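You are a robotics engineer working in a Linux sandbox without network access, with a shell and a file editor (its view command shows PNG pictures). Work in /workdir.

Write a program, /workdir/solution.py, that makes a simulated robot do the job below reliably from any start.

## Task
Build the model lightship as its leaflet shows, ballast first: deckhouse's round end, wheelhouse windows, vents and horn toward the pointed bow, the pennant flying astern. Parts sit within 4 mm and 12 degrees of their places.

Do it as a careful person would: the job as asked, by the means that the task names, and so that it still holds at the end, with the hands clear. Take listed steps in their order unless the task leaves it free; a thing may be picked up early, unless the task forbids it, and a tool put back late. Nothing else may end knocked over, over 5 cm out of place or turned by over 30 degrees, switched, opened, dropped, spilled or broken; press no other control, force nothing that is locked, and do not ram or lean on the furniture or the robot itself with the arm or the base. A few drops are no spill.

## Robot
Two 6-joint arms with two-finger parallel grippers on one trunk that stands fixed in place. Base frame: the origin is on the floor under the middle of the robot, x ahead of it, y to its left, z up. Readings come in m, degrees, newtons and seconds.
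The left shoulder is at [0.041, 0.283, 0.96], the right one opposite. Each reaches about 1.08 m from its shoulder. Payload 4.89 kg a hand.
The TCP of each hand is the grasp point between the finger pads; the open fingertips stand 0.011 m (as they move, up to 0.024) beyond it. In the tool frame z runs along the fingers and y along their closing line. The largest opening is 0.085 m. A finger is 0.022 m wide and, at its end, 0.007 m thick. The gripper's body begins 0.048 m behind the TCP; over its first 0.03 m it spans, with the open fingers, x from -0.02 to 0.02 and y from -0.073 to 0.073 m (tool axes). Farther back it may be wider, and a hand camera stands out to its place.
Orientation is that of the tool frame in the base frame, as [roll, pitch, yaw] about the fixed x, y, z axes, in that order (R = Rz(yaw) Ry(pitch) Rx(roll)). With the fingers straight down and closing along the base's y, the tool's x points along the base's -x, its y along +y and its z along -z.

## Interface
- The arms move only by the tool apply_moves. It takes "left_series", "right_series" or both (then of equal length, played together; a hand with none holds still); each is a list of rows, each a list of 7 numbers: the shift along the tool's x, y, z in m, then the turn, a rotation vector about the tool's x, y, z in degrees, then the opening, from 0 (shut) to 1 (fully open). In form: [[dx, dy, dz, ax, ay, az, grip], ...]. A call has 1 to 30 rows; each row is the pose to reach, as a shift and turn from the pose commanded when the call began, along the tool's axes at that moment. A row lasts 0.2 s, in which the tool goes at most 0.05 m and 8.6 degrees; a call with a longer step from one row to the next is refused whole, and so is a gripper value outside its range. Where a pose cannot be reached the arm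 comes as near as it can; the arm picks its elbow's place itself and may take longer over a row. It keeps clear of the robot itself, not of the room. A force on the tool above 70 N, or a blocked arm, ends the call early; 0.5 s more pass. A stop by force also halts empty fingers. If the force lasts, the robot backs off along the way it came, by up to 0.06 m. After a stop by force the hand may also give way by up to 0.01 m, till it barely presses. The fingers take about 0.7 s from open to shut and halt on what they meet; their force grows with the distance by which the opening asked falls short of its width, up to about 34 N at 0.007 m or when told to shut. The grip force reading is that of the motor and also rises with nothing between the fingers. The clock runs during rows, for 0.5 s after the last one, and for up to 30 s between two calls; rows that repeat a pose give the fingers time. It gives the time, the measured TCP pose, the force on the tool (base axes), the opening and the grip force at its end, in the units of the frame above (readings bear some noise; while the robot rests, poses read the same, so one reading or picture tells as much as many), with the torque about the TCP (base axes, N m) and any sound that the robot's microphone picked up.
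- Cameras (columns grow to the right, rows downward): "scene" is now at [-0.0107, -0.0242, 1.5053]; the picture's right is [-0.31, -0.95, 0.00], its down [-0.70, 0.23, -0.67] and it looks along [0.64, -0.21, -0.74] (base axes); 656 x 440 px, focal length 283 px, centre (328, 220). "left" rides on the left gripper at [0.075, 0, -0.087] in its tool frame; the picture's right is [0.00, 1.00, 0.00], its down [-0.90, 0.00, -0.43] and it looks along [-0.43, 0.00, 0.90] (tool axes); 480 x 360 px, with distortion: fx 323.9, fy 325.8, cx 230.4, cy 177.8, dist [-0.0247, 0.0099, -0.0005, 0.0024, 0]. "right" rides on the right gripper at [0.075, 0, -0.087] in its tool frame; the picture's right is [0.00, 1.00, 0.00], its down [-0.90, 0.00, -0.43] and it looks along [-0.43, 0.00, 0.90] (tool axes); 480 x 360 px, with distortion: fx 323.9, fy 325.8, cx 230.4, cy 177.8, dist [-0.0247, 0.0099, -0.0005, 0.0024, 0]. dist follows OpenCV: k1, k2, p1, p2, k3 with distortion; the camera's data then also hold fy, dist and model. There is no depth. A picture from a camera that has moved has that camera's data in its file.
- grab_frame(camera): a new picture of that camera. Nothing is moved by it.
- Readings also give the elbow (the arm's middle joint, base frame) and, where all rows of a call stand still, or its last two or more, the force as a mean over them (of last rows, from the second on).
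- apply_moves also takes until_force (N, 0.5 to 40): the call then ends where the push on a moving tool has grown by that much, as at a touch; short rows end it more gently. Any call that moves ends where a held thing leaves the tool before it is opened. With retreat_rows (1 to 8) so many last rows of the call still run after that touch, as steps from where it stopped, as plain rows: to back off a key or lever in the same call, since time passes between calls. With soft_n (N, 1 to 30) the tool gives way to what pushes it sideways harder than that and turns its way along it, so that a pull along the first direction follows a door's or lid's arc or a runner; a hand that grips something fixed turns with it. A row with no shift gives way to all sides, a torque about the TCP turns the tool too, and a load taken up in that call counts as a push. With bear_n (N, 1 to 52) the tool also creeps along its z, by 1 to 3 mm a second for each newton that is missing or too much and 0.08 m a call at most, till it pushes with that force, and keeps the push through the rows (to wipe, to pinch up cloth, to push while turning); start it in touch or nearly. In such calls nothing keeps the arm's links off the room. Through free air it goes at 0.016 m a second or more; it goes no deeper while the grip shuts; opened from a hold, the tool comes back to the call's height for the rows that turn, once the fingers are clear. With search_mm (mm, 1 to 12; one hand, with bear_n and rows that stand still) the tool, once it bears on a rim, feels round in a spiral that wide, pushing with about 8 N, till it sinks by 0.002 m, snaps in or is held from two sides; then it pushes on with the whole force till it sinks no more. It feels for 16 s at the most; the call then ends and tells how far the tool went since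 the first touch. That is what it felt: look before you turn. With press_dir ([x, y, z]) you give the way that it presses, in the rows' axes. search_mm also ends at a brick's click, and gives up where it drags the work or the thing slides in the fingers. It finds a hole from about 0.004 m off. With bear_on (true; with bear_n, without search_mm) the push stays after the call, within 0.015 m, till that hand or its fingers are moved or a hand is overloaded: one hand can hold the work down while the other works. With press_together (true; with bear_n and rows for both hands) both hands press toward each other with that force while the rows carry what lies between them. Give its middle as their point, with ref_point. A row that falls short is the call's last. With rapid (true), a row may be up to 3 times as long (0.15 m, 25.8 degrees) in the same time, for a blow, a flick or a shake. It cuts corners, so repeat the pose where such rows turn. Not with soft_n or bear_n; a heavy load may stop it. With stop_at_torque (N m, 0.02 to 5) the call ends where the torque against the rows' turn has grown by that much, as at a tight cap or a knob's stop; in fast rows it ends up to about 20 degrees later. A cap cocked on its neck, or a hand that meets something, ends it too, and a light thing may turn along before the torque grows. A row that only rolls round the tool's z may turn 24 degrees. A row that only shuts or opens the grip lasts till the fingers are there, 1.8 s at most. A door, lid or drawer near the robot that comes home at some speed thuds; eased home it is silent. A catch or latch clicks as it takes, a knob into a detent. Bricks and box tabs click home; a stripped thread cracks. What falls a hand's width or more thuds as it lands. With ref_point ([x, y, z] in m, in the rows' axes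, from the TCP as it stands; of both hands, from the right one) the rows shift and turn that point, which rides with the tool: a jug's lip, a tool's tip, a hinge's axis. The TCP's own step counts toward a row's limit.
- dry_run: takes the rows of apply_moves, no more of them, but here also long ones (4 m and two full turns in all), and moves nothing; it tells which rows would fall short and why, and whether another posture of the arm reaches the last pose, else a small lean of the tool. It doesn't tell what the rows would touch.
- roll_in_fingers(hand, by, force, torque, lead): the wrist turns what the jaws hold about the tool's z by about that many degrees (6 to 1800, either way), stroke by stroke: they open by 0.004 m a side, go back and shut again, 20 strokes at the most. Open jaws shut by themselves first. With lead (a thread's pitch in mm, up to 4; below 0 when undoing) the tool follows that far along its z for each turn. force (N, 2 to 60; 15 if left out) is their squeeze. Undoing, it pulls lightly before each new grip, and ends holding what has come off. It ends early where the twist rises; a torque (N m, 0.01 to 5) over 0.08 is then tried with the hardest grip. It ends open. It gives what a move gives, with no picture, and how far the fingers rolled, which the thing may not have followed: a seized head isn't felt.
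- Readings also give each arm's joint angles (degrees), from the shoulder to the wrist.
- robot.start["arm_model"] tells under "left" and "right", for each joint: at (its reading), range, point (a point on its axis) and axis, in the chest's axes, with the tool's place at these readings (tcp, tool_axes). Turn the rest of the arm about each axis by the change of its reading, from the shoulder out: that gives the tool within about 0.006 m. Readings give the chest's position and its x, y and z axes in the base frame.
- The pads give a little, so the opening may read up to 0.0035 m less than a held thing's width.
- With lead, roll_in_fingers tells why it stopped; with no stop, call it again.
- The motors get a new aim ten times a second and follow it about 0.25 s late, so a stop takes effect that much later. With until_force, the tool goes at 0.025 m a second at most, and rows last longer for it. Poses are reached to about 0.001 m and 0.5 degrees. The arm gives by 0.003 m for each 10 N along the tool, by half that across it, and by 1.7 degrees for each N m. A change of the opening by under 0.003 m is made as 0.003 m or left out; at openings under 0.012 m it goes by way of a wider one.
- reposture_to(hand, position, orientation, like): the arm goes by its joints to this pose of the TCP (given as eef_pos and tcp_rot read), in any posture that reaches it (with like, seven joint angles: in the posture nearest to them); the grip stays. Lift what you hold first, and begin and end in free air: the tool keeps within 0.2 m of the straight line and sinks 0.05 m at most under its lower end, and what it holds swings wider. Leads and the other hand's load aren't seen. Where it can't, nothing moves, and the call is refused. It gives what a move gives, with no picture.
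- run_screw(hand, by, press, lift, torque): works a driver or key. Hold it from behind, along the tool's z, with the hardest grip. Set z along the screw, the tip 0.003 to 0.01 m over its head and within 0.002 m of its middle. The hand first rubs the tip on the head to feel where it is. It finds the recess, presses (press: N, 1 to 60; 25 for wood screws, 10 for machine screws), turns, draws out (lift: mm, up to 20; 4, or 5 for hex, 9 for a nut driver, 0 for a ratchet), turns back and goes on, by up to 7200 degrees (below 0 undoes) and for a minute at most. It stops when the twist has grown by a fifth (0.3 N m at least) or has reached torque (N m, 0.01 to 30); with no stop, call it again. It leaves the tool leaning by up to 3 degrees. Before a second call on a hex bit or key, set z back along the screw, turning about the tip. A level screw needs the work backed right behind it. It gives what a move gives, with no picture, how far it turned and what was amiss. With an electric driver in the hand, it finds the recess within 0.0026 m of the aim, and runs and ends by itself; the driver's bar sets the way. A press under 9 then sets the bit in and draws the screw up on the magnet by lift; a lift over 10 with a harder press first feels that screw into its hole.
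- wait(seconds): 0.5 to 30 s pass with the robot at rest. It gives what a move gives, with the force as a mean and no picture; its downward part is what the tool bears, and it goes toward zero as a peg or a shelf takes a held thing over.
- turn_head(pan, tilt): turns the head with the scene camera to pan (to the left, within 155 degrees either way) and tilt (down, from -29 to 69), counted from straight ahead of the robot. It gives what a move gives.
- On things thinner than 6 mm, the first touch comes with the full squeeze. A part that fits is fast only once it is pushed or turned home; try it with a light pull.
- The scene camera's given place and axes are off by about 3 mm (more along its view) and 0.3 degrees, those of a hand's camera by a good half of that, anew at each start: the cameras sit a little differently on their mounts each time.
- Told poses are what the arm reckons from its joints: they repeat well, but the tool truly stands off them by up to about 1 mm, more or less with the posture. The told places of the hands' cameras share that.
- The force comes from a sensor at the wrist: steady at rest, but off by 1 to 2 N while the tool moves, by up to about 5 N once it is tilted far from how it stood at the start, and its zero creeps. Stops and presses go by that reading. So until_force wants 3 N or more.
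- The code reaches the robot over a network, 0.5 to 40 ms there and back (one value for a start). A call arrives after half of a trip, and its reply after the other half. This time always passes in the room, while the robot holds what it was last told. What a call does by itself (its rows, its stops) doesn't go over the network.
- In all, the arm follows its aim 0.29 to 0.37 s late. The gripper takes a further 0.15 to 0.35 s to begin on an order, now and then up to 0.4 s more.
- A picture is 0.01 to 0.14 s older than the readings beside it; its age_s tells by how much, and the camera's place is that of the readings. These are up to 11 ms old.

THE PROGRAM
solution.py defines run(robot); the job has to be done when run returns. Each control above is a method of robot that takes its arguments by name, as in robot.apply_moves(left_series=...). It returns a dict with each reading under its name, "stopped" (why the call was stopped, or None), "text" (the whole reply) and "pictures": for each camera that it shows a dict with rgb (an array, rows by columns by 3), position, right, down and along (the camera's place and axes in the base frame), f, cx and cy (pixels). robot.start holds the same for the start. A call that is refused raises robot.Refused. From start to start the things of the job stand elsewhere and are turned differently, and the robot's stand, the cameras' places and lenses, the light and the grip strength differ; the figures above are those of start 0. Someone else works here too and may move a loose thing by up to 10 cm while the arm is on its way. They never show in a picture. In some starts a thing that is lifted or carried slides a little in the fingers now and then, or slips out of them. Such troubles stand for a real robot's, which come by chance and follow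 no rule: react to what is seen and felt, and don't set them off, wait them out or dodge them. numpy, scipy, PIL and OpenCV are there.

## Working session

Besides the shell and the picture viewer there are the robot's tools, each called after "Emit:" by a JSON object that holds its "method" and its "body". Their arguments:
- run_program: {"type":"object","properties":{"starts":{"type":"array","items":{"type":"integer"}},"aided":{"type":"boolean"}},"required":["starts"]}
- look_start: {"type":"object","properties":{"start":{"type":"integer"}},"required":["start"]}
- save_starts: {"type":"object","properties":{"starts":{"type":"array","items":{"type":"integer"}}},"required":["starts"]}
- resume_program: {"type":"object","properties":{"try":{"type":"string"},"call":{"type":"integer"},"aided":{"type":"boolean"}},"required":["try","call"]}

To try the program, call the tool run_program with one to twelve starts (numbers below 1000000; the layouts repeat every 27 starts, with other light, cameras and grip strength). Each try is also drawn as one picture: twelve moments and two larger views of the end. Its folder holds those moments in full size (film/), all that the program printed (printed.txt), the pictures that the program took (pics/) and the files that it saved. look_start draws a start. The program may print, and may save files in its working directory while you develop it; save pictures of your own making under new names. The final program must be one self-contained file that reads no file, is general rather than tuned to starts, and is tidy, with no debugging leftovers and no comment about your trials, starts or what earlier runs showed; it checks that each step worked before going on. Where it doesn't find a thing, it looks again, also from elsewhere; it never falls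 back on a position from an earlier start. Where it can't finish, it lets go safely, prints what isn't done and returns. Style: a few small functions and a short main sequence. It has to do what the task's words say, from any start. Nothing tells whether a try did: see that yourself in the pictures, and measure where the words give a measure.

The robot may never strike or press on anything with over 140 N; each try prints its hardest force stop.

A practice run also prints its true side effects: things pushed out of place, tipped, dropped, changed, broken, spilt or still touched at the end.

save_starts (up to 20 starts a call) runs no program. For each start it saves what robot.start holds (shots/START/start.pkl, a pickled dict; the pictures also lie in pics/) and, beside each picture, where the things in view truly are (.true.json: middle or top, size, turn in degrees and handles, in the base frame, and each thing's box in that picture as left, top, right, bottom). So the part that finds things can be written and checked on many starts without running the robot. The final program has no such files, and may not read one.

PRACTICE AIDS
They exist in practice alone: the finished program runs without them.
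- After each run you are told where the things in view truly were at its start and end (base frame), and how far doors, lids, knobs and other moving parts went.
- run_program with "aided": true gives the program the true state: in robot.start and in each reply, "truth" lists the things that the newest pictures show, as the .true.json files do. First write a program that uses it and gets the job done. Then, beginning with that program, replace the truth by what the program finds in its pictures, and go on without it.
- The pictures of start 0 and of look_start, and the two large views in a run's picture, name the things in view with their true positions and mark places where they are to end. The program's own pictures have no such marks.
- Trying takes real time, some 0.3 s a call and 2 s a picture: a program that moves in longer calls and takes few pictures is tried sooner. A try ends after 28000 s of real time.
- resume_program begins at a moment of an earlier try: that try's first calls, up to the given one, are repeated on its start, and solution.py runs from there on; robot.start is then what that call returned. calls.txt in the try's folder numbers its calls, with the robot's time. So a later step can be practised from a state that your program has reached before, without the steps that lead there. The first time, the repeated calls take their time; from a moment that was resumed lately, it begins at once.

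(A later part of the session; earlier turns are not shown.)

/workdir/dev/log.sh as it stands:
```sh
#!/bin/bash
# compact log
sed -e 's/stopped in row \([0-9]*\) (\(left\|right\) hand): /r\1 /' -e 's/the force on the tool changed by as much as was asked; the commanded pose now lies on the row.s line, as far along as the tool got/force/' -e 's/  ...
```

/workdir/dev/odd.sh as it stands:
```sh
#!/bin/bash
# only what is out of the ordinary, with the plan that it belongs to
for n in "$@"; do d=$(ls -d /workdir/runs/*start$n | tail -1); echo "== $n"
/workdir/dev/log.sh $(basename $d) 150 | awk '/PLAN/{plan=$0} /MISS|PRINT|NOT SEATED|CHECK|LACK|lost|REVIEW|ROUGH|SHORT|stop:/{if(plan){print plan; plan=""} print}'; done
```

```bash
cd /workdir; cat src/e_search.py src/f_bench.py
```

```text
# ---------------------------------------------------------------- finding by colour

PLAUSIBLE, SURE = 0.74, 0.89
BACKGROUNDS = {'mat': ['mat', 'shade'], 'wood': ['wood', 'peg'], 'green': ['green'], 'table': ['wood', 'floor', 'cloth']}


def colour_odds(image, mat_colour):
    """The log likelihood of each material in the palette, at every pixel."""
    tone = np.log((image + 6) / (mat_colour + 6)) @ np.array([[0, 1, 0], [1, -1, -1], [0, 0, 1]])
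    odds = []
    for mean, spread, (a, b, c) in PALETTE.values():
        whiten = np.linalg.cholesky(np.linalg.inv(np.outer(spread, spread) * [[1, a, b], [a, 1, c], [b, c, 1]]))
        odds.append(np.log(np.diag(whiten).prod()) - 4.5 * np.log1p(np.sum(((tone - mean) @ whiten) ** 2, -1) / 6))
    return np.array(odds, np.float32)


class Sight:
    """A view at half size, and how much its colours speak for something more than the bare board."""

    def __init__(self, view, board, mat_colour):
        self.view, image = view, view.image[::2, ::2]
        self.rays = view.rays(grid(np.arange(0, view.size[0], 2), np.arange(0, view.size[1], 2)))
        self.bare = [a.reshape(image.shape[:2]) for a in cast(view.eye, self.rays, board + view.fingers)]
        mat = self.bare[1] == MATERIALS.index('mat')
        self.mat_colour = np.median(image[mat], 0) if mat.mean() > 0.1 else mat_colour
        self.colours = colour_odds(image, self.mat_colour)
        self.layers = {}
        self.expect([])

    def expect(self, things):
        """Takes these things as known, so that their pixels speak for nothing else."""
        depth, seen = (a.copy() for a in self.bare)
        for shape, pose in things:
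            key = shape, pose.tobytes()
            if key not in self.layers:
                met, what = cast(self.view.eye, self.rays, [(shape, pose)])
                self.layers[key] = np.flatnonzero(what >= 0), met[what >= 0], what[what >= 0]
            at, met, what = self.layers[key]
            first = met < depth.flat[at]
            depth.flat[at[first]], seen.flat[at[first]] = met[first], what[first]
        background, plain = np.full(seen.shape, -np.inf, np.float32), np.zeros(seen.shape, bool)
        for name, looks in BACKGROUNDS.items():
            here = seen == MATERIALS.index(name)
            odds = self.colours[[MATERIALS.index(look) for look in looks]].max(0)
            background, plain = np.where(grown(here), np.maximum(background, odds), background), plain | here
        background = np.where(grown(~plain), self.colours.max(0), background)
        self.odds = np.pad(self.colours - background, ((0, 0), (1, 1), (1, 1)))
        self.depth = np.pad(depth, 1)

    def cells(self, pixels):
        at = np.clip(np.rint(pixels / 2).astype(int) + 1, 0, np.array(self.depth.shape[::-1]) - 1)
        return at[..., 1], at[..., 0]

    def promise(self, shape, points):
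        """The share of the shape's colours that is found around each point, and whether it is in sight."""
        at, spread = self.cells(self.view.project(points)), 0.5 * shape.radius
        shows = self.depth[at] > length(points - self.view.eye)
        pixels = spread * self.view.focal / 2 / max(self.view.eye[2] - points[:, 2].min(), 0.15)
        best, found = self.odds.max(0), np.zeros(len(points))
        for material in np.flatnonzero(shape.areas):
            marks = np.float32(self.odds[material] > np.maximum(best - 1, 1))
            area = cv2.GaussianBlur(marks, (0, 0), pixels)[at] * 2 * np.pi * spread ** 2
            found += shape.areas[material] * np.tanh(area / shape.areas[material])
        return found / shape.areas.sum(), shows

    def weigh(self, shape, pose, shifts):
        """For each shift of the shape: the evidence for it, the area that shows, and its whole area (mm2)."""
        view, centre = self.view, moved(pose, shape.middle)
        spacing = max(2 * MM, shape.radius / 25)
        steps = np.arange(-shape.radius, shape.radius, spacing) * view.focal / max(view.local(centre)[2], 0.05)
        pixels = view.project(centre) + 1.1 * grid(steps, steps)
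        distance, material = cast(view.eye, view.rays(pixels), [(shape, pose)])
        hit, area = material >= 0, (1.1 * spacing / MM) ** 2
        rows, columns = self.cells(pixels[hit] + (view.project(centre + shifts) - view.project(centre))[:, None])
        farther = length(centre + shifts - view.eye) - length(centre - view.eye)
        shows = self.depth[rows, columns] > distance[hit] + farther[:, None] - 4 * MM
        evidence = (np.clip(self.odds[material[hit], rows, columns], -3, 3) * shows).sum(1)
        return area * np.array([evidence, shows.sum(1), np.full(len(shifts), hit.sum() + 1e-6)])


def grown(mask):
    return cv2.dilate(mask.astype(np.uint8), np.ones((3, 3))) > 0


def weigh(sights, shape, pose, shifts=np.zeros((1, 3))):
    """For each shift: the evidence for the shape in an average view, and that for each mm2 of it."""
    evidence, shown, whole = np.array([s.weigh(shape, pose, shifts) for s in sights]).transpose(1, 0, 2)
    return evidence.sum(0) / ((shown / whole).sum(0) + 0.3), evidence.sum(0) / (shown.sum(0) + 0.1 * whole.mean(0))


@dataclass
class Match:
    """A fitted pose, with how well the colours (-3 to 3) and the edges (0 to 1) agree."""
    pose: np.ndarray
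    evidence: float
    colours: float = 0.0
    edges: float = 1.0

    def rank(self):
        return self.evidence * self.edges ** 2

    @property
    def quality(self):
        """A large part is told by its colours, even where its edges are faint; very clear edges need little colour."""
        coloured = self.colours > (0.4 if self.edges < 0.72 else 0)
        return (self.edges + 0.1 * self.colours + 0.15 * (self.evidence > 3500)) * coloured


def best_match(matches):
    return max((m for m in matches if m and m.quality > PLAUSIBLE), key=Match.rank, default=None)


def match(shape, pose, sights, others, slack, spreads=(2, 1, 0.5, 0.3)):
    pose, edges = fit(shape, pose, [s.view for s in sights], slack, others, spreads)
    evidence, colours = weigh(sights, shape, pose)
    return Match(pose, evidence[0], colours[0], edges)


def likely_spots(shape, sights, ground):
    """The places on the ground where the shape's colours gather most, best first."""
    gathered, shown = np.array([s.promise(shape, ground + min(0.5 * shape.radius, 20 * MM) * UP) for s in sights]).transpose(1, 0, 2)
    promise = (gathered * shown).sum(0) / (shown.sum(0) + 0.3)
    promise[ground[:, 2] < np.median(ground[:, 2]) - 3 * MM] *= 0.6
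    while promise.max() > 0.05:
        spot = ground[promise.argmax()]
        promise[length(ground - spot) < max(shape.radius, 25 * MM)] = 0
        yield spot


def standing(shape, turned, spot):
    """The pose in which the turned shape stands on the spot."""
    middle, lowest = moved(turned, shape.middle), moved(turned, shape.corners)[:, 2].min()
    return shift(*(spot - (middle[0], middle[1], lowest))) @ turned


def guesses(kind, spot, sights, ground, others, leaning):
    """The poses around a spot that the colours back best: lying flat, or perhaps leaning on something."""
    shape, reach = kind.shape, max(20 * MM, 0.45 * kind.shape.radius)
    nearby = ground[length((ground - spot)[:, :2]) < reach]
    levels, counts = np.unique(np.round((nearby[:, 2] - spot[2]) / (2 * MM)) * 2 * MM, return_counts=True)
    steps = np.linspace(-reach, reach, 15)
    shifts = grid(steps, steps, levels[counts.argsort()[-2:]])

    def tried(turned):
        pose = standing(shape, turned, spot)
        evidence, _ = weigh(sights, shape, pose, shifts)
        evidence[others.gaps(moved(pose, shape.centre_of_mass) + shifts, 4 * MM) < 3 * MM] = -np.inf
        return Match(shift(*shifts[evidence.argmax()]) @ pose, evidence.max())

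    found = []
    for rest in kind.rests:
        span = 360 if rest[2, 2] < 0.99 else 360 / kind.symmetry if kind.symmetry else 1
        found += [tried(turn('z', yaw) @ rest) for yaw in np.arange(0, span, 10 if shape.radius > 0.05 else 18)]
    found = sorted(found, key=Match.rank)[-8:]
    for degrees, axis in product((24, -24, 12, -12, 6, -6) if leaning else (), 'xyz'):
        found = [max(guess, tried(turn(axis, degrees) @ guess.pose), key=Match.rank) for guess in found]
    least = 0.6 * max(0, *(guess.evidence for guess in found))
    return [guess.pose for guess in found if guess.evidence > least]


def best_sights(sights, shape, centre, least=0.3):
    """The sights that show most of a thing at that place."""
    around = centre + 0.5 * shape.radius * grid((-1, 0, 1), (-1, 0, 1), (0, 1))
    shares = [np.mean(s.depth[s.cells(s.view.project(around))] > length(around - s.view.eye)) for s in sights]
    order = np.argsort([-share / length(centre - s.view.eye) for share, s in zip(shares, sights)])
    return [sights[i] for i in order[:3] if shares[i] > least]


# ---------------------------------------------------------------- where things are

MAT_HEIGHT = 0.746


def find_board(view):
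    """Finds the board by the hull's red side in a picture from the head; returns its pose and the fit."""
    red, green, blue = view.image.transpose(2, 0, 1) + 6
    redness = np.clip(np.log(red * blue / green ** 2) + np.log(red / green) - 0.5, 0, 1)
    shifts, found = grid(np.arange(0.5, 1.1, 0.008), np.arange(-0.5, 0.5, 0.008), [MAT_HEIGHT]), []
    side = np.array([(x, -0.98 * y, 62) for x, y in DECK_OUTLINE if y >= 0]) * MM
    side = np.vstack([np.linspace(*pair, 3) for pair in zip(side[side[:, 0].argsort()], side[side[:, 0].argsort()][1:])])
    for yaw in range(-150, -29, 3):
        points = shifts[:, None] + moved(turn('z', yaw), side)
        on, over, under = (sample(redness, view.project(points + rise * UP)).mean(1) for rise in (0, 0.045, -0.06))
        score = on - (over + under) / 2
        found.append((score.max(), shift(*shifts[score.argmax()]) @ turn('z', yaw)))
    rough = max(found, key=lambda guess: guess[0])[1]
    fits = [fit(WHOLE_BOARD, rough @ shift(x, y), [view], (20, 20, 2, 0.1, 0.1, 3), spreads=(10, 6, 4, 3))
            for x, y in product((-0.02, 0, 0.02), (-0.01, 0.01))]
    return max(fits, key=lambda result: result[1])


@dataclass(eq=False)
class Part:
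    """One part of the kit. It has no pose while it is lost or in a hand.

    offered: whether it has been brought to its seat and may be there.
    stops: how often it has been put down on the way there.
    """
    kind: Kind
    host: 'Part'
    seat: np.ndarray
    pose: np.ndarray = None
    last_seen: np.ndarray = None
    seated: bool = False
    held: bool = False
    offered: bool = False
    stops: int = 0

    @property
    def centre(self):
        return moved(self.pose, self.kind.shape.middle)


class Bench:
    """What is known of the board and the parts."""

    def __init__(self):
        self.board, self.parts = None, []
        for kind, host, x, z in STEPS:
            self.parts.append(Part(kind, None if host is None else self.parts[host], shift(x * MM, 0, z * MM)))

    def goal(self, part):
        return (part.host.pose if part.host else self.board) @ part.seat

    def judge(self, part):
        """Notes whether a part that has just been measured sits in its place."""
        goal = self.goal(part)
        off = inverse(goal) @ part.pose
        span = 360 / (part.kind.symmetry or 360)
        twist = (heading(off[:3, 0]) + span / 2) % span - span / 2
        part.seated = (length(off[:2, 3]) < 3 * MM and -5 * MM < off[2, 3] < 2.5 * MM
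                       and angle(off[:3, 2], UP) < 7 and abs(twist) < 8)
        if part.seated:
            part.pose = goal @ shift(*off[:2, 3]) @ turn('z', twist)
        return part.seated

    def check_seat(self, part, views):
        """Whether the views show the part at its seat, all the way in or not; notes its pose if so."""
        goal, others = self.goal(part), self.things(part)[2:]
        slack = (0.3, 0.3, 3, 1, 1, 2) if len(views) == 1 else (2, 2, 3, 4, 4, 4)
        home, proud = (fit(part.kind.shape, shift(z=z) @ goal, views, slack, others) for z in (0, 7 * MM))
        pose, edges = proud if proud[1] > home[1] + 0.03 else home
        there = edges > 0.56 and pose[2, 3] > goal[2, 3] - 5 * MM
        if there:
            part.pose = pose
        return there

    def fixtures(self):
        return [(shape, self.board) for shape in BOARD_PIECES]

    def placed(self, *left_out):
        return [(p.kind.shape, p.pose) for p in self.parts if p.pose is not None and p not in left_out]

    def things(self, *left_out):
        return self.fixtures() + self.placed(*left_out)

    def loose(self):
        """The parts that are still to be seated, the largest first."""
        return sorted((p for p in self.parts if not p.seated and not p.held), key=lambda p: -p.kind.shape.areas.sum())

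    def rack_seats(self, kind):
        return [self.board @ shift(x * MM, RACK_LINE * MM, RACK_TOP * MM) @ turn('z', yaw)
                for x, long, wide, kinds in RACK_SOCKETS if kind in kinds
                for yaw in range(0, 360 // kind.symmetry if kind.symmetry else 1, 90 if long == wide else 180)]

    def ground(self, centre=None, reach=0.13):
        """Points on the tops where a part can lie: around a centre, or anywhere."""
        points = moved(self.board, grid(np.arange(-540, 541, 5), np.arange(-250, 230, 5), [0]) * MM)
        if centre is not None:
            points = points[length((points - centre)[:, :2]) < reach]
        eye = self.board[:3, 3] + 20 * UP
        tops = self.fixtures() + [(p.kind.shape, p.pose) for p in self.parts if p.seated and p.kind is DECKHOUSE]
        return eye + unit(points - eye) * cast(eye, unit(points - eye), tops)[0][:, None]

    def move_board(self, pose):
        for part in self.parts:
            if part.pose is not None:
                part.pose = pose @ inverse(self.board) @ part.pose
        self.board = pose

    def measure_board(self, views, slack, spreads):
        pose, edges = fit(LANDMARKS, self.board, views, slack, self.things()[3:], spreads, self.board)
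        self.move_board(pose)
        return edges

    def prefer_forward(self, part):
        """Of like parts, the first to be seated is the one that lies nearest to the bow."""
        for twin in self.parts:
            if twin.kind is part.kind and not twin.seated and twin.pose is not None:
                if part.pose is None or (twin.centre - part.centre) @ self.board[:3, 0] > 0:
                    part.pose, twin.pose = twin.pose, part.pose

    def search(self, part, sights, ground, leaning=False):
        """The best match for the part in a socket or on the ground, among what isn't known as something else."""
        shape, others, best = part.kind.shape, self.things(part)[2:], None
        solid = Obstacles(others)
        for spot in islice(likely_spots(shape, sights, ground), 10):
            if (best is None or best.quality < SURE) and (near := best_sights(sights, shape, spot + 0.015 * UP)):
                racked = [seat for seat in self.rack_seats(part.kind) if length((seat[:3, 3] - spot)[:2]) < 0.06]
                found = [match(shape, pose, near, others, (4, 4, 3, 8, 8, 12))
                         for pose in racked + guesses(part.kind, spot, near, ground, solid, leaning)]
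                best = best_match([best, *(m for m in found if solid.admit(shape, m.pose))])
        if best and part.kind is BALLAST and best.pose[2, 2] < 0:
            best.pose = best.pose @ shift(z=shape.high[2]) @ turn('x', 180)
        return best

    def measure(self, part, sights, thoroughly):
        """Measures a loose part anew if these sights show it; it is lost if it is gone from there."""
        shape, near = part.kind.shape, self.sights_of(part, sights, 0.3 if thoroughly else 0.7)
        if not near:
            return
        others = self.things(part)[2:]
        found = match(shape, part.pose, near, others, (3, 3, 3, 6, 6, 8))
        if thoroughly or weigh(near, shape, part.pose)[1][0] < 0.4:
            found = best_match([Obstacles(others).admit(shape, found.pose) and found,
                                self.search(part, near, self.ground(part.centre), thoroughly)])
            part.last_seen, part.pose = part.centre, found.pose if found else None
        elif found.quality > SURE and len(near) > 1:
            part.pose = found.pose

    def update(self, sights, wanted=None):
        """Checks the loose parts that these sights show, and looks in them for lost ones."""
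        for part in self.loose():
            if part.pose is not None:
                self.measure(part, sights, part is wanted)
        for least in (SURE, PLAUSIBLE):
            for part in self.loose():
                if part.pose is None:
                    for sight in sights:
                        sight.expect(self.placed())
                    found = self.search(part, sights, self.ground(), part is wanted)
                    part.pose = found.pose if found and found.quality > least else None

    def sights_of(self, part, sights, least=0.3):
        for sight in sights:
            sight.expect(self.placed(part))
        return best_sights(sights, part.kind.shape, part.centre, least)
```

```bash
cd /workdir; cat src/k_job.py; cat dev/rec.py dev/debug.py dev/tumble.py
```

```text
# ---------------------------------------------------------------- the job

# Where to feel for a seat whose rim a load has met, in steps ahead and aside.
PROBES = [(0, 0), (0, 0), (1, 0), (-1, 0), (0, 1), (0, -1), (0, 0), (2, 0), (-2, 0), (1, 1), (-1, -1), (1, -1), (-1, 1)]
PROBE_STEP = 1.7 * MM


class Stuck(Exception):
    """The job can't go on."""


class Builder:
    """Looks for the parts, takes them and seats them, with one arm at a time."""

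    def __init__(self, robot):
        self.robot, self.bench = robot, Bench()
        self.arms = {arm.sign: arm for arm in (Arm(robot, 'left'), Arm(robot, 'right'))}
        self.arm = self.arms[1]

    def obstacles(self, *left_out):
        return Obstacles(self.bench.things(*left_out))

    def park(self, arm):
        if length(arm.pose[:3, 3] - arm.parking[:3, 3]) > 0.02:
            if self.bench.board is None:
                arm.go(straight(arm.pose, arm.parking))
            else:
                arm.travel(arm.parking, self.obstacles(), MAX_OPENING)

    def use(self, sign):
        """Makes way for one arm by parking the other."""
        self.park(self.arms[-sign])
        self.arm = self.arms[sign]
        return self.arm

    def arm_for(self, point):
        """The arm on whose side a point lies; near the middle, the one that is at work."""
        return self.use(self.arm.sign if abs(point[1]) < 0.08 else 1 if point[1] > 0 else -1)

    # ---- looking

    def look(self, target, distance, count, *left_out):
        """Views of a point, from as many different directions."""
        arm, obstacles, views = self.arm_for(target), self.obstacles(), []
        for _ in range(count):
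            options = [(cost + sum(max(0, 42 - angle(moved(tool, arm.mount[:3, 3]) - target, view.eye - target)) / 8
                                   for view in views), tool)
                       for cost, tool in arm.viewpoints(target, distance, self.bench.things(*left_out), obstacles)]
            if options:
                arm.travel(min(options, key=lambda option: option[0])[1], obstacles, MAX_OPENING)
                views.append(arm.view())
        return views

    def locate_board(self):
        """Finds the board with the head's camera; in doubt, anew with the arms out of its way."""
        found = [find_board(View(self.robot.start['pictures']['scene']))] if self.bench.board is None else []
        for pan in (0, -15, 15):
            if all(edges < 0.65 for _, edges in found):
                self.stand_clear()
                self.robot.turn_head(pan=pan, tilt=45)
                found.append(find_board(View(self.robot.grab_frame(camera='scene')['pictures']['scene'])))
        board, edges = max(found, key=lambda result: result[1])
        if edges < 0.5:
            raise Mishap('the hull is not to be seen')
        self.bench.move_board(board)

    def survey(self, closely=False):
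        """Looks over the whole board with the hands' cameras."""
        bench, views = self.bench, []
        columns, rows = (8, (-0.19, -0.06, 0.1)) if closely else (6, (-0.15, 0.07))
        for column, x in enumerate(np.linspace(-0.39, 0.39, columns)):
            for y in rows[::(-1) ** column]:
                spot = moved(bench.board, np.array([x, y, 0.02]))
                views += [(view, self.arm) for view in self.look(spot, 0.24 if closely else 0.32, 1)]
        if bench.measure_board([view for view, _ in views], (15, 15, 15, 0.2, 0.2, 1), (8, 4, 2, 1, 0.5)) < 0.55:
            self.locate_board()
            raise Mishap('the board is not where it was thought to be')
        bench.update([arm.sight(view, bench) for view, arm in views])

    def study(self, target, distance, *left_out):
        """Two views of a point, in which the board is measured anew."""
        views = self.look(target, distance, 2, *left_out)
        if not views:
            raise Mishap('there is no place to look at it from')
        self.bench.measure_board(views, (1, 1, 1, 0.05, 0.05, 0.1), (2, 1, 0.5))
        return views

    def inspect(self, part, target, distance):
        """Looks for a part around a point."""
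        views = self.study(target, distance, part)
        sights = [self.arm.sight(view, self.bench) for view in views]
        self.bench.update(sights, part)
        return sights

    def find(self, part):
        """Gets a close look at the part, searching ever wider if it is lost; returns those sights."""
        if part.offered:
            views = self.study(moved(self.bench.goal(part), part.kind.shape.middle), 0.2, part)
            self.measure_host(part.host, views)
            part.offered = self.bench.check_seat(part, views)
            if part.offered:
                return [self.arm.sight(view, self.bench) for view in views]
        searches = [self.survey, lambda: self.survey(closely=True)]
        if part.pose is not None or part.last_seen is not None:
            searches.insert(0, lambda: self.inspect(part, part.last_seen, 0.33))
        for _ in range(9):
            if part.pose is not None:
                centre = part.centre
                sights = self.inspect(part, centre, 0.19 + 0.6 * part.kind.shape.radius)
                if part.pose is not None and length(part.centre - centre) < 0.05:
                    return sights
            elif searches:
                searches.pop(0)()
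        raise Stuck(f'the {part.kind.name} is not to be found')

    # ---- taking

    def take(self, part, plan, sights):
        """Goes over the part, checks that it is still there, grasps it and lifts it."""
        arm, shape, grasp = self.use(plan.sign), part.kind.shape, plan.grasp
        _, _, backed_off = tool_way(part.kind, levelled(plan.source @ grasp.pose, grasp.width))
        arm.travel(backed_off, self.obstacles(), grasp.width + 2 * PLAY)
        last = arm.sight(arm.view(), self.bench)
        views = [sight.view for sight in self.bench.sights_of(part, sights)] + 2 * [last.view]
        others = self.bench.things(part)[2:]
        last.expect(self.bench.placed(part))
        check = match(shape, plan.source, [last], others, (2, 2, 1, 2, 2, 4))
        if max(check.quality, check.edges) < 0.65 or length(moved(check.pose, shape.middle) - part.centre) > 3 * MM:
            raise Mishap('it has moved')
        pose, _ = fit(shape, check.pose, views, (2, 2, 2, 3, 3, 4), others, (1, 0.5, 0.3))
        tool, lifted, _ = tool_way(part.kind, levelled(pose @ grasp.pose, grasp.width))
        arm.slide(tool @ shift(z=-0.03))
        arm.go(straight(arm.pose, tool, 0.12) + [tool], until_force=10)
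        off = moved(inverse(arm.pose), tool[:3, 3])
        arm.grip(0)
        if grasp.rough:
            grasp.width = arm.width
        if not max(MM, grasp.width - 4 * MM) < arm.width < grasp.width + 3 * MM:
            raise Mishap(f'the fingers shut to {arm.width / MM:.0f} mm, not on it')
        part.last_seen, part.pose, part.held = part.centre, None, True
        arm.load = Load(part, shift(off[0], 0, off[2]) @ inverse(grasp.pose), grasp, tool @ inverse(grasp.pose))
        arm.slide(lifted, 0.3)

    # ---- placing

    def view_load(self):
        """A view of the load and of what lies beyond it, with the tool's pose."""
        view = self.arm.view()
        if not self.arm.holds():
            raise Mishap('it has slipped out')
        return view, self.arm.pose

    def measure_host(self, host, views):
        """Measures anew the part or board that is to take the load; returns how far it was off."""
        if host is None:
            before = self.bench.board
            self.bench.measure_board(views, (2, 2, 0.7, 0.1, 0.1, 0.3), (2, 1, 0.5, 0.3))
            return self.bench.board @ inverse(before)
        before = host.pose
        pose, edges = fit(host.kind.shape, before, views, (1.5, 1.5, 0.4, 0.5, 0.5, 1), self.bench.things(host)[2:])
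        if edges < 0.45:
            raise Mishap(f'the {host.kind.name} is not where it was')
        host.pose = pose
        return pose @ inverse(before)

    def aim(self, goal, host):
        """Hovers over the goal and measures both the load and its seat; returns the true goal."""
        arm, load, obstacles = self.arm, self.arm.load, self.obstacles()
        _, hover, _ = tool_way(load.kind, goal @ inverse(load.pose))
        back = unit(hover[:3, 0] * (-1, -1, 0))
        asides = [shift(*(0.035 * way + 0.01 * UP)) @ hover for way in (back, np.cross(back, UP), np.cross(UP, back), -back)]
        views = []
        for tool in [pose for pose in asides if arm.reaches(pose) and arm.gap(pose, obstacles) > 0.008][:1] + [hover]:
            if views:
                arm.slide(tool)
            else:
                arm.travel(tool, obstacles)
            views.append(self.view_load())
        load.measure([view.within(tool) for view, tool in views + views[-1:]])
        for view, tool in views:
            view.fingers.append((load.kind.shape, tool @ load.pose))
        return self.measure_host(host, [view for view, _ in views]) @ goal

    def lower(self, goal):
        """Lowers the load toward its goal until it bears; returns by how much it stays above it.

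        If it has entered, or a chamfer pushes it aside, a firmer push follows that lead.
        """
        arm, depth = self.arm, self.arm.load.kind.depth * MM
        tool = goal @ inverse(arm.load.pose)
        above, below = shift(z=depth + 6 * MM) @ tool, shift(z=-6 * MM) @ tool
        if not arm.reaches(tool) or arm.gap(above, self.obstacles()) < 0.5 * MM:
            raise Mishap('it sits in the fingers so that it cannot be placed')
        arm.go(straight(arm.pose, above, 0.4) + 2 * [above])
        arm.press(straight(arm.pose, below, 0.05), 7)
        *aside, left = (arm.pose - tool)[:3, 3]
        if left > 2 * MM and (left < depth - MM or length(aside) > 0.5 * MM):
            guided = shift(*aside) @ arm.pose
            arm.press([guided] + straight(guided, shift(z=-left - 6 * MM) @ guided, 0.04), 14)
        return arm.pose[2, 3] - tool[2, 3]

    def insert(self, goal):
        """Lowers the load into its seat; where it meets the rim, feels for the seat around there."""
        arm, load, highest = self.arm, self.arm.load, 0
        ahead = unit(arm.pose[:3, 0] * (1, 1, 0))
        for forth, aside in PROBES:
            left = self.lower(shift(*(PROBE_STEP * (forth * ahead + aside * np.cross(UP, ahead)))) @ goal)
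            highest = max(highest, left)
            if left < max(3.5 * MM, highest - 0.75 * load.kind.depth * MM):
                return
            arm.slide(shift(z=load.kind.depth * MM + HOVER - left) @ arm.pose, 0.3)
            view, tool = self.view_load()
            load.measure(2 * [view.within(tool)])
        raise Mishap('it does not go into its seat')

    def let_go(self):
        arm, load = self.arm, self.arm.load
        load.part.pose, load.part.held, arm.load = arm.pose @ load.pose, False, None
        arm.grip(load.grasp.width + 2 * PLAY)
        arm.slide(arm.pose @ shift(z=-BACK_OFF), 0.4)

    def lay_down(self, pose):
        """Leaves the load where that takes no precision."""
        arm = self.arm
        arm.travel(tool_way(arm.load.kind, pose @ inverse(arm.load.pose))[1], self.obstacles())
        self.lower(pose)
        self.let_go()

    def stand(self, pose, host=None):
        """Leaves the load upright, in a socket or on the mat."""
        self.insert(self.aim(pose, host))
        self.let_go()

    def recover(self):
        """Frees the hand after a mishap. A load goes back to where it was taken, or else straight down."""
        arm = self.arm
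        arm.settle()
        if arm.holds():
            with suppress(Mishap, self.robot.Refused):
                arm.slide(shift(z=0.02) @ arm.pose, 0.3)
                self.lay_down(arm.load.source)
        if arm.holds():
            arm.follow(straight(arm.pose, shift(z=MAT_HEIGHT - arm.pose[2, 3]) @ arm.pose, 0.1), until_force=4)
        if arm.load:
            part, arm.load = arm.load.part, None
            part.last_seen, part.held = arm.pose[:3, 3] * (1, 1, 0) + MAT_HEIGHT * UP, False
        arm.grip(max(arm.opening, arm.width + 2 * PLAY))
        arm.follow(straight(arm.pose, shift(z=0.04) @ arm.pose, 0.4))

    # ---- steps

    def deliver(self, part, plan, final):
        """Leaves the load at the plan's goal, and checks the seat if that is its place."""
        if final:
            part.offered = True
            self.stand(plan.goal, part.host)
            if self.bench.check_seat(part, [self.arm.view()]):
                self.bench.judge(part)
        else:
            put_down = self.stand if upright(plan.goal) and not plan.grasp.rough else self.lay_down
            put_down(plan.goal)
            part.stops += 1

    def advance(self, part):
        """Finds the part and moves it once: to its place, or to where it can be taken better."""
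        sights = self.find(part)
        if self.bench.judge(part):
            return
        plan, final = plan_step(self.bench, part)
        if plan is None:
            raise Mishap('there is no way to grasp it')
        try:
            self.take(part, plan, sights)
            self.deliver(part, plan, final)
        except Mishap:
            distrust(part.kind, plan.grasp)
            raise

    def seat(self, part):
        for _ in range(5):
            self.advance(part)
            if part.seated:
                return
        raise Mishap('it is still not in its place')

    def review(self):
        """Looks over the model, and notes any part that is no longer where it was left."""
        bench = self.bench
        for x in (-0.15, 0, 0.15):
            views = self.study(moved(bench.board, np.array([x, 0, 0.13])), 0.26, *bench.parts)
            for part in bench.parts:
                if part.kind is not BALLAST and abs(moved(inverse(bench.board), part.centre)[0] - x) < 0.075:
                    pose, edges = fit(part.kind.shape, part.pose, views, (1, 1, 1, 2, 2, 2), bench.things(part)[2:])
                    part.seated = edges > 0.45 and length((pose - part.pose)[:3, 3]) < 4 * MM

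    def stand_clear(self):
        for arm in self.arms.values():
            self.park(arm)

    def attempt(self, name, step, *arguments):
        """Does a step, freeing the hand and beginning it anew after each mishap."""
        for _ in range(10):
            try:
                return step(*arguments)
            except (Mishap, self.robot.Refused) as mishap:
                print(f'{name}: {mishap}')
                with suppress(Mishap, self.robot.Refused):
                    self.recover()
        raise Stuck(f'too many mishaps with the {name}')

    def build(self):
        for part in self.bench.parts:
            if not part.seated:
                self.bench.prefer_forward(part)
                self.attempt(part.kind.name, self.seat, part)


def run(robot):
    builder = Builder(robot)
    try:
        builder.attempt('board', builder.locate_board)
        builder.attempt('survey', builder.survey)
        builder.build()
        builder.attempt('review', builder.review)
        builder.build()
    except Stuck as reason:
        print(f'Giving up: {reason}.')
    with suppress(Stuck):
        builder.attempt('parking', builder.stand_clear)
    left = [part.kind.name for part in builder.bench.parts if not part.seated]
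    print(f'Not in place: {", ".join(left)}.' if left else 'The lightship is built.')
import sys,os,json; sys.path.insert(0,'/workdir/dev')
from data import *
from PIL import Image
NAMES={v:k for k,v in KINDS.items()}
class Run:
    def __init__(s,name):
        s.d=glob.glob(f'/workdir/runs/*{name}')[-1] if '_' in str(name) else sorted(glob.glob(f'/workdir/runs/*start{name}'))[-1]
        s.rec=pickle.load(open(s.d+'/rec.pkl','rb'))
        fs=sorted((int(os.path.basename(f).split('_')[0]),f) for f in glob.glob(s.d+'/pics/*.png') if 'scene' not in f)
        s.files=[f for n,f in fs if n>0]
        assert len(s.files)>=len(s.rec),(len(s.files),len(s.rec))
    def pic(s,k):
        p=json.load(open(s.files[k][:-4]+'.json')); p['rgb']=np.array(Image.open(s.files[k]).convert('RGB')); return p
    def view(s,k):
        r=s.rec[k]; return View(s.pic(k),r['corr'],[(finger_shape(round(r['width'],3)),r['tool'])])
    def bench(s,k):
        r=s.rec[k]; B=Bench(); B.board=r['board']
        for p,(pose,seated,held) in zip(B.parts,r['parts']): p.pose,p.seated,p.held=pose,seated,held
        return B
    def held(s,k):
        return next((STEPS[i][0] for i,p in enumerate(s.rec[k]['parts']) if p[2]),None)
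    def truth(s,k,kind,near):
        ts=[t for t in s.rec[k]['truth'] or [] if t['name']==NAMES[kind]]
        return min(ts,key=lambda t:length(np.array(t['centre'])-near),default=None)
def takes(R):
    """(kind, pose on the ground, indices of views before the grasp, indices of first in-hand views)"""
    for k,r in enumerate(R.rec[:-2]):
        if 'take' in r['tag'][:2] and R.rec[k+1]['load'] is not None:
            i=next(i for i,p in enumerate(R.rec[k+1]['parts']) if p[2])
            yield STEPS[i][0],r['parts'][i][0],[k-2,k-1,k],[j for j in (k+1,k+2) if R.rec[j]['load'] is not None],i
def stub(R,k):
    r=R.rec[k]; a=Arm.__new__(Arm); a.side=r['side']; a.sign=1 if a.side=='left' else -1; a.pose=r['tool']; a.width=a.opening=r['width']
    a.load=None if r['load'] is None else (R.held(k).shape,r['load']); a.mount=inverse(r['tool'])@R.view(k).pose; return a


# ======== debugging wrappers
import time as _time, pickle as _pickle
_T0=_time.time(); _STATE={'clock':0,'calls':0}
np.set_printoptions(precision=1,suppress=True,linewidth=200)
_print=print
def _log(*a):
    with open('log.txt','a') as f: _print(f"[{_STATE['calls']} {_STATE['clock']:.0f} {_time.time()-_T0:.0f} v{len(_REC)-1}]",*a,file=f)
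def print(*a): _log('PRINT',*a); _print(*a)
def _d(a,b,frame=None):
    D=inverse(a)@b; return f"{D[:3,3]*1000}mm {np.degrees(rotation_vector(D))}d"
class _Robot:
    def __init__(s,r): s.r=r; s.start=r.start; s.Refused=r.Refused
    def __getattr__(s,n):
        def call(**k):
            out=getattr(s.r,n)(**k); _STATE['calls']+=1; _STATE['clock']=out.get('clock',_STATE['clock']); _STATE['last']=out
            if 'truth' in out: _STATE['truth']=out['truth']
            if n=='apply_moves' and out['stopped'] and not ('as was asked' in out['stopped'] and k.get('until_force')==7):
                side='left' if 'left_series' in k else 'right'
                _log('   stop:',out['stopped'],out[side+'_force'],'|',out['text'].split('\n')[0][:330] if 'bear_n' in k else '')
            return out
        return call
def _wrap(cls,name,after=None,before=None):
    old=getattr(cls,name)
    def new(self,*a,**k):
        pre=before(self,*a,**k) if before else None
        out=old(self,*a,**k)
        if after: after(self,out,pre,*a,**k)
        return out
    setattr(cls,name,new)
def _search(s,m,pre,part,*a):
    if m or _time.time()-pre>3: _log('   search',part.kind.name,m and f'q{m.quality:.2f} c{m.colours:.1f} e{m.edges:.2f} at {moved(inverse(s.board)@m.pose,part.kind.shape.middle)*1000} tilt {angle(m.pose[:3,2],UP):.0f}')
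_wrap(Bench,'search',_search,lambda *a:_time.time())
_wrap(Bench,'measure_board',lambda s,e,pre,*a:_log(f'   board e{e:.2f}',_d(pre,s.board)),lambda s,*a:s.board)
_wrap(Bench,'update',lambda s,o,pre,*a:any(p.pose is None for p in s.loose()) and _log('   lost:',[p.kind.name for p in s.loose() if p.pose is None]))
_plan_step=plan_step
def plan_step(bench,part):
    t=_time.time(); pl,fin=_plan_step(bench,part)
    if pl: _log(f"PLAN {part.kind.name} {'LR'[pl.sign<0]} cost {pl.cost:.1f} (grasp {pl.grasp.cost:.1f} w{pl.grasp.width*1000:.0f}{' ROUGH'*pl.grasp.rough}) lean {angle((pl.source@pl.grasp.pose)[:3,2],-UP):.0f},{angle((pl.goal@pl.grasp.pose)[:3,2],-UP):.0f} tilt {angle(part.pose[:3,2],UP):.0f} from {moved(inverse(bench.board),part.centre)*1000}",'' if fin else f'STOP at {moved(inverse(bench.board),pl.goal[:3,3])*1000} tilt {angle(pl.goal[:3,2],UP):.0f}',f'{_time.time()-t:.0f}s')
    else: _pickle.dump((bench.board,[(p.pose,p.seated) for p in bench.parts],bench.parts.index(part)),open(f"noplan{_STATE['calls']}.pkl",'wb'))
    return pl,fin
_match=match
def match(shape,pose,sights,others,slack,*a):
    m=_match(shape,pose,sights,others,slack,*a)
    if slack==(2,2,1,2,2,4): _log(f'   pregrasp q{m.quality:.2f} e{m.edges:.2f}',_d(pose,m.pose))
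    return m
_wrap(Builder,'take',lambda s,o,pre,part,plan,si:_STATE.update(nominal=s.arm.load.pose) or _log(f'   taken w{s.arm.width*1000:.1f}'))
def _lm(s,o,pre,v):
    sh=s.kind.shape; _log('   load mid',(moved(s.pose,sh.middle)-moved(pre,sh.middle))*1000,'rot',np.degrees(rotation_vector(s.pose@inverse(pre))),f"e{_STATE['e'][-len(SLIDES)]:.2f}/{max(_STATE['e'][1-len(SLIDES):]):.2f}")
_wrap(Load,'measure',_lm,lambda s,v:s.pose)
_fit=fit
def fit(*a,**k):
    p,e=_fit(*a,**k); _STATE['e']=_STATE.get('e',[])[-20:]+[e]; return p,e
_wrap(Builder,'measure_host',lambda s,o,pre,h,v:h and _log(f"   host e{_STATE['e'][-1]:.2f}",_d(pre,h.pose)),lambda s,h,v:h and h.pose)
_wrap(Builder,'lower',lambda s,o,pre,goal:_log('   lower' if abs(o)<.0035 else '   MISS',_d(goal,s.arm.pose@s.arm.load.pose)))
_wrap(Bench,'judge',lambda s,o,pre,part:part.offered and _log('   seated' if o else '   NOT SEATED',part.kind.name,_d(s.goal(part),pre),f"e{_STATE['e'][-2]:.2f}/{_STATE['e'][-1]:.2f}"),lambda s,part:part.pose)
_wrap(Bench,'check_seat',lambda s,o,pre,part,v:o or _log('   CHECK FAILED',len(v),f"e{_STATE['e'][-1]:.2f}"))
_wrap(Arm,'press',lambda s,o,pre,poses,f:s.stopped or _log('   press ran out',f,(s.pose-poses[-1])[:3,3]*1000))
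_go=Arm.go
def _go2(s,poses,**k):
    a=s.pose
    try: _go(s,poses,**k)
    except Mishap:
        if not s.stopped: _log('   SHORT',len(poses),'asked',_d(a,poses[-1]),'off',_d(poses[-1],s.pose),' | '.join(l for l in _STATE['last']['text'].split('\n') if 'reach' in l or l.startswith(s.side+'_joint') or l.startswith(s.side+'_force')))
        raise
Arm.go=_go2
def _route(s,o,pre,goal,ob,h,sl):
    _STATE['lack']=min(_STATE['lack'],o[0]) if h>MAT_HEIGHT+.1 else o[0]
    if h>MAT_HEIGHT+.3 and not sl and _STATE['lack']>0: _log(f"   LACK {_STATE['lack']*1000:.1f}")
_wrap(Arm,'route',_route)
_wrap(Builder,'review',lambda s,o,pre:_log('   REVIEW',[p.kind.name for p in s.bench.parts if not p.seated],np.array(_STATE['e'][-14:]).round(2).tolist()))
_REC=[]
def _builder(s,o,pre,*a): _STATE['b']=s
_wrap(Builder,'__init__',_builder)
def _view(s,v,pre):
    import sys
    b=_STATE['b'].bench; f=sys._getframe(2); names=[]
    while f and len(names)<4: names.append(f.f_code.co_name); f=f.f_back
    _REC.append(dict(call=_STATE['calls'],side=s.side,tool=s.pose,width=s.width,corr=s.correction,tag=[n for n in names if n!='new'],board=b.board,parts=[(p.pose,p.seated,p.held) for p in b.parts],load=s.load and s.load.pose,truth=_STATE.get('truth'),nominal=_STATE.get('nominal')))
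    _pickle.dump(_REC,open('rec.pkl','wb'))
_wrap(Arm,'view',_view)
def _rec(s):
    _STATE['n']=_STATE.get('n',0)+1; _log('MISHAP')
    if _STATE['n']>_MAX: raise SystemError('too many mishaps')
_wrap(Builder,'recover',None,_rec)
_MAX=14
_run=run
def run(robot):
    try: _run(_Robot(robot))
    except SystemError as e: print(e)


# ======== the fingers open at some row of the first carry of chosen parts
_rng=None; _done=set(); _MAX=25
_go3=Arm.go
def _go4(s,poses,**k):
    global _rng
    import sys
    if _rng is None: _rng=np.random.default_rng(int(s.robot.start['pictures']['scene']['rgb'].sum()))
    if s.load and sys._getframe(1).f_code.co_name=='travel' and s.load.part not in _done and s.load.kind in _WHICH:
        _done.add(s.load.part); n=int(_rng.integers(2,9)); _go3(s,poses[:n])
        _log('PRINT DROP',s.load.kind.name,n,moved(inverse(_STATE['b'].bench.board)@s.pose@s.load.pose,s.load.kind.shape.middle)*1000)
        s.opening=min(MAX_OPENING,s.width+.02); s.follow(poses[n:n+3] or [s.pose]); s.follow(straight(s.pose,shift(z=.03)@s.pose)); s.grip(0)
        raise Mishap('dropped')
    _go3(s,poses,**k)
Arm.go=_go4
```

```bash
cd /workdir; dev/log.sh 031_start305 170 | tail -60; dev/odd.sh 301 302 303 304 306; ls runs/031_start305
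```

```text
[38 48 75 v11] board e0.77 [-6.1 -4. -0. ]mm [-0. -0. -0.6]d
[38 48 97 v11] search deckhouse q1.24 c2.7 e0.82 at [395.1 60. 13.9] tilt 0
[38 48 100 v11] search ballast q1.07 c2.6 e0.66 at [-302.5 153.2 15.6] tilt 2
[38 48 107 v11] search wheelhouse q1.12 c1.8 e0.78 at [267.2 133.2 24.3] tilt 0
[38 48 120 v11] search funnel None
[38 48 123 v11] search mast q1.00 c2.1 e0.79 at [-370.1 -120.5 68.3] tilt 0
[38 48 126 v11] search mast q0.99 c2.3 e0.76 at [380.5 -120. 69.4] tilt 0
[38 48 129 v11] search skylight q0.96 c2.7 e0.69 at [-331.1 -75.7 15.4] tilt 1
[38 48 131 v11] search lifeboat q1.06 c2.9 e0.77 at [-174.1 -154.1 15.1] tilt 3
[38 48 146 v11] search windlass q0.86 c1.1 e0.75 at [244.2 -164.9 18. ] tilt 2
[38 48 147 v11] search lantern q1.02 c2.1 e0.81 at [-276.1 -29.9 17.6] tilt 1
[38 48 149 v11] search lantern q1.01 c2.2 e0.80 at [-238. 90.9 18. ] tilt 1
[38 48 152 v11] search pennant q0.96 c2.1 e0.75 at [-407.5 -184.3 38.4] tilt 1
[38 48 154 v11] search cowl vent q1.09 c2.8 e0.82 at [-216.1 -199.2 23.7] tilt 1
[38 48 156 v11] search cowl vent q1.04 c2.7 e0.76 at [2.2 -95.9 24.2] tilt 1
[38 48 158 v11] search fog horn q0.95 c2.8 e0.67 at [379.6 -54. 9.8] tilt 44
[38 48 159 v11] search funnel q1.00 c2.2 e0.78 at [111. 77.1 36.1] tilt 0
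[38 48 165 v11] search windlass q0.89 c1.5 e0.74 at [244.1 -165.1 18.5] tilt 1
[45 92 209 v13] board e0.75 [0.5 -0.8 0.8]mm [0. 0. 0.1]d
[45 92 211 v13] search ballast q0.91 c2.5 e0.52 at [-304.2 153.1 14.3] tilt 6
[45 92 212 v13] PLAN ballast L cost 2.0 (grasp 0.6 w26) lean 6,0 tilt 6 from [-304.2 153.1 17.2] 1s
[48 98 219 v14] pregrasp q0.94 e0.52 [0.4 -1. 0.2]mm [-2.1 0.9 0.4]d
[52 104 235 v14] taken w26.0
[53 106 238 v14] PRINT DROP ballast 5 [-211.5 112.8 146.5]
[56 110 244 v14] PRINT ballast: dropped
[56 110 244 v14] MISHAP
[65 122 260 v16] board e0.73 [-1. 0.9 -0.6]mm [-0. 0. -0.]d
[65 122 260 v16] board e0.74 [-0.1 0. -0.1]mm [-0. 0. -0.]d
[65 122 260 v16] CHECK FAILED 2 e0.74
[71 130 272 v18] board e0.78 [0.2 0.3 0.5]mm [-0. -0. 0.]d
[71 130 292 v18] search ballast None
[71 130 310 v18] search ballast None
[71 130 310 v18] lost: ['ballast']
[108 204 401 v30] board e0.77 [0.3 -0.5 -0.5]mm [0. -0.1 -0.1]d
[108 204 413 v30] search ballast q0.84 c2.6 e0.43 at [432.3 -268.3 6.7] tilt 84
[108 204 421 v30] search ballast q0.84 c2.6 e0.43 at [432.3 -268.3 6.7] tilt 84
[114 234 457 v32] board e0.66 [0.3 0.8 -1.3]mm [0. 0. 0.]d
[114 234 458 v32] lost: ['ballast']
[189 315 581 v56] board e0.77 [-0.4 -0.7 1.2]mm [-0.1 -0. -0. ]d
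[189 315 597 v56] search ballast None
[189 315 608 v56] search ballast None
[189 315 608 v56] lost: ['ballast']
[189 315 608 v56] PRINT Giving up: the ballast is not to be found.
[190 349 636 v56] PRINT Not in place: ballast, deckhouse, cowl vent, cowl vent, lifeboat, funnel, wheelhouse, fog horn, pennant, windlass, skylight, mast, mast, lantern, 
== 301
[47 89 187 v13] PLAN ballast L cost 2.0 (grasp 0.6 w26) lean 0,0 tilt 0 from [-357.9 -192.1 16.3] 1s
[55 106 213 v14] PRINT DROP ballast 3 [-298.9 -164.1 89.3]
[58 111 221 v14] PRINT ballast: dropped
[67 122 237 v16] CHECK FAILED 2 e0.20
[108 215 417 v26] PLAN deckhouse R cost 0.6 (grasp 0.0 w50) lean 0,0 tilt 0 from [328.3 20. 15.7] 3s
[117 240 463 v27] PRINT DROP deckhouse 4 [327.6 19.8 146.5]
[120 244 469 v27] PRINT deckhouse: dropped
[129 256 490 v29] CHECK FAILED 2 e0.18
[141 276 522 v33] PLAN deckhouse R cost 0.6 (grasp 0.0 w50) lean 0,0 tilt 0 from [290. 28.7 15.7] 0s
[148 293 551 v34] LACK 3.0
[161 314 614 v37] PRINT enough
== 302
[45 93 200 v13] PLAN ballast L cost 2.0 (grasp 0.6 w26) lean 0,0 tilt 0 from [-267.6 143.7 16.4] 1s
[53 108 227 v14] PRINT DROP ballast 5 [-207.1 118.5 146.4]
[56 112 233 v14] PRINT ballast: dropped
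[65 124 249 v16] CHECK FAILED 2 e0.39
[71 132 295 v18] lost: ['ballast']
[141 267 517 v38] PLAN deckhouse R cost 0.4 (grasp 0.0 w50) lean 0,0 tilt 0 from [391.2 -11.2 15.2] 3s
[149 291 553 v39] PRINT DROP deckhouse 4 [391.4 -11.7 147.3]
[152 295 560 v39] PRINT deckhouse: dropped
[162 314 586 v41] CHECK FAILED 2 e0.21
[175 343 633 v45] PLAN deckhouse R cost 0.9 (grasp 0.0 w50) lean 0,0 tilt 0 from [388.9 -9.5 15.3] 0s
[195 386 720 v49] PRINT enough
== 303
[46 94 228 v13] PLAN ballast L cost 2.6 (grasp 1.2 w26) lean 6,0 tilt 6 from [-262.5 -17.4 17.2] 1s
[54 109 254 v14] PRINT DROP ballast 5 [-250.6 -14.7 148.7]
[57 115 262 v14] PRINT ballast: dropped
[66 126 279 v16] CHECK FAILED 2 e0.30
[78 144 316 v20] PLAN ballast L cost 6.2 (grasp 2.0 w60) lean 44,45 tilt 89 from [-261.4 5.1 13.5] STOP at [-130. -175.1 0. ] tilt 0 5s
[87 168 358 v21] stop: r5 the held thing left the tool; the commanded pose is now the measured one [-0.2, -0.6, -0.6] | 
[87 168 358 v21] PRINT ballast: the left arm stopped short: r5 the held thing left the tool; the commanded pose is now the measured one
[156 289 581 v36] PLAN deckhouse R cost 1.2 (grasp 0.0 w50) lean 15,15 tilt 0 from [404.4 40.1 15.2] 3s
[164 313 619 v37] PRINT DROP deckhouse 8 [277.7 30.1 149.4]
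[167 317 625 v37] PRINT deckhouse: dropped
[177 330 642 v39] CHECK FAILED 2 e0.29
[189 351 678 v43] PLAN deckhouse R cost 4.4 (grasp 3.1 w50) lean 15,15 tilt 0 from [262.3 31.6 15.5] 1s
[209 389 759 v47] PRINT enough
== 304
[45 90 240 v13] PLAN ballast L cost 2.5 (grasp 0.6 w26) lean 0,0 tilt 0 from [-259.9 36.8 16.9] 1s
[53 108 264 v14] PRINT DROP ballast 7 [-124.5 31.5 147.2]
[56 112 269 v14] PRINT ballast: dropped
[65 123 282 v16] CHECK FAILED 2 e0.36
[103 184 393 v26] PLAN deckhouse R cost 0.6 (grasp 0.0 w50) lean 0,0 tilt 0 from [398.8 56. 15.1] 3s
[111 207 425 v27] PRINT DROP deckhouse 3 [335.1 46.4 110. ]
[114 211 435 v27] PRINT deckhouse: dropped
[124 229 461 v29] CHECK FAILED 2 e0.22
[137 256 502 v33] PLAN deckhouse R cost 1.0 (grasp 0.0 w50) lean 0,0 tilt 0 from [321. 63. 15.6] 0s
[159 300 594 v37] PRINT enough
== 306
[47 93 200 v13] PLAN ballast L cost 3.0 (grasp 1.4 w60) lean 0,0 tilt 0 from [-302.1 99.5 16.2] 1s
[55 109 225 v14] PRINT DROP ballast 4 [-219. 68. 136.]
[58 113 231 v14] PRINT ballast: dropped
[70 134 254 v16] CHECK FAILED 2 e0.41
[111 210 383 v26] PLAN deckhouse R cost 0.5 (grasp 0.0 w50) lean 0,0 tilt 0 from [302.2 91. 15.3] 3s
[119 230 413 v27] PRINT DROP deckhouse 4 [218.5 63.1 133.9]
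[122 234 420 v27] PRINT deckhouse: dropped
[131 246 434 v29] CHECK FAILED 2 e0.23
[143 269 477 v33] PLAN deckhouse R cost 5.8 (grasp 4.7 w50) lean 15,15 tilt 0 from [200.4 51.1 15.3] 1s
[165 319 589 v37] PRINT enough
calls.txt
film
film.png
log.txt
pics
printed.txt
rec.pkl
solution.py
```

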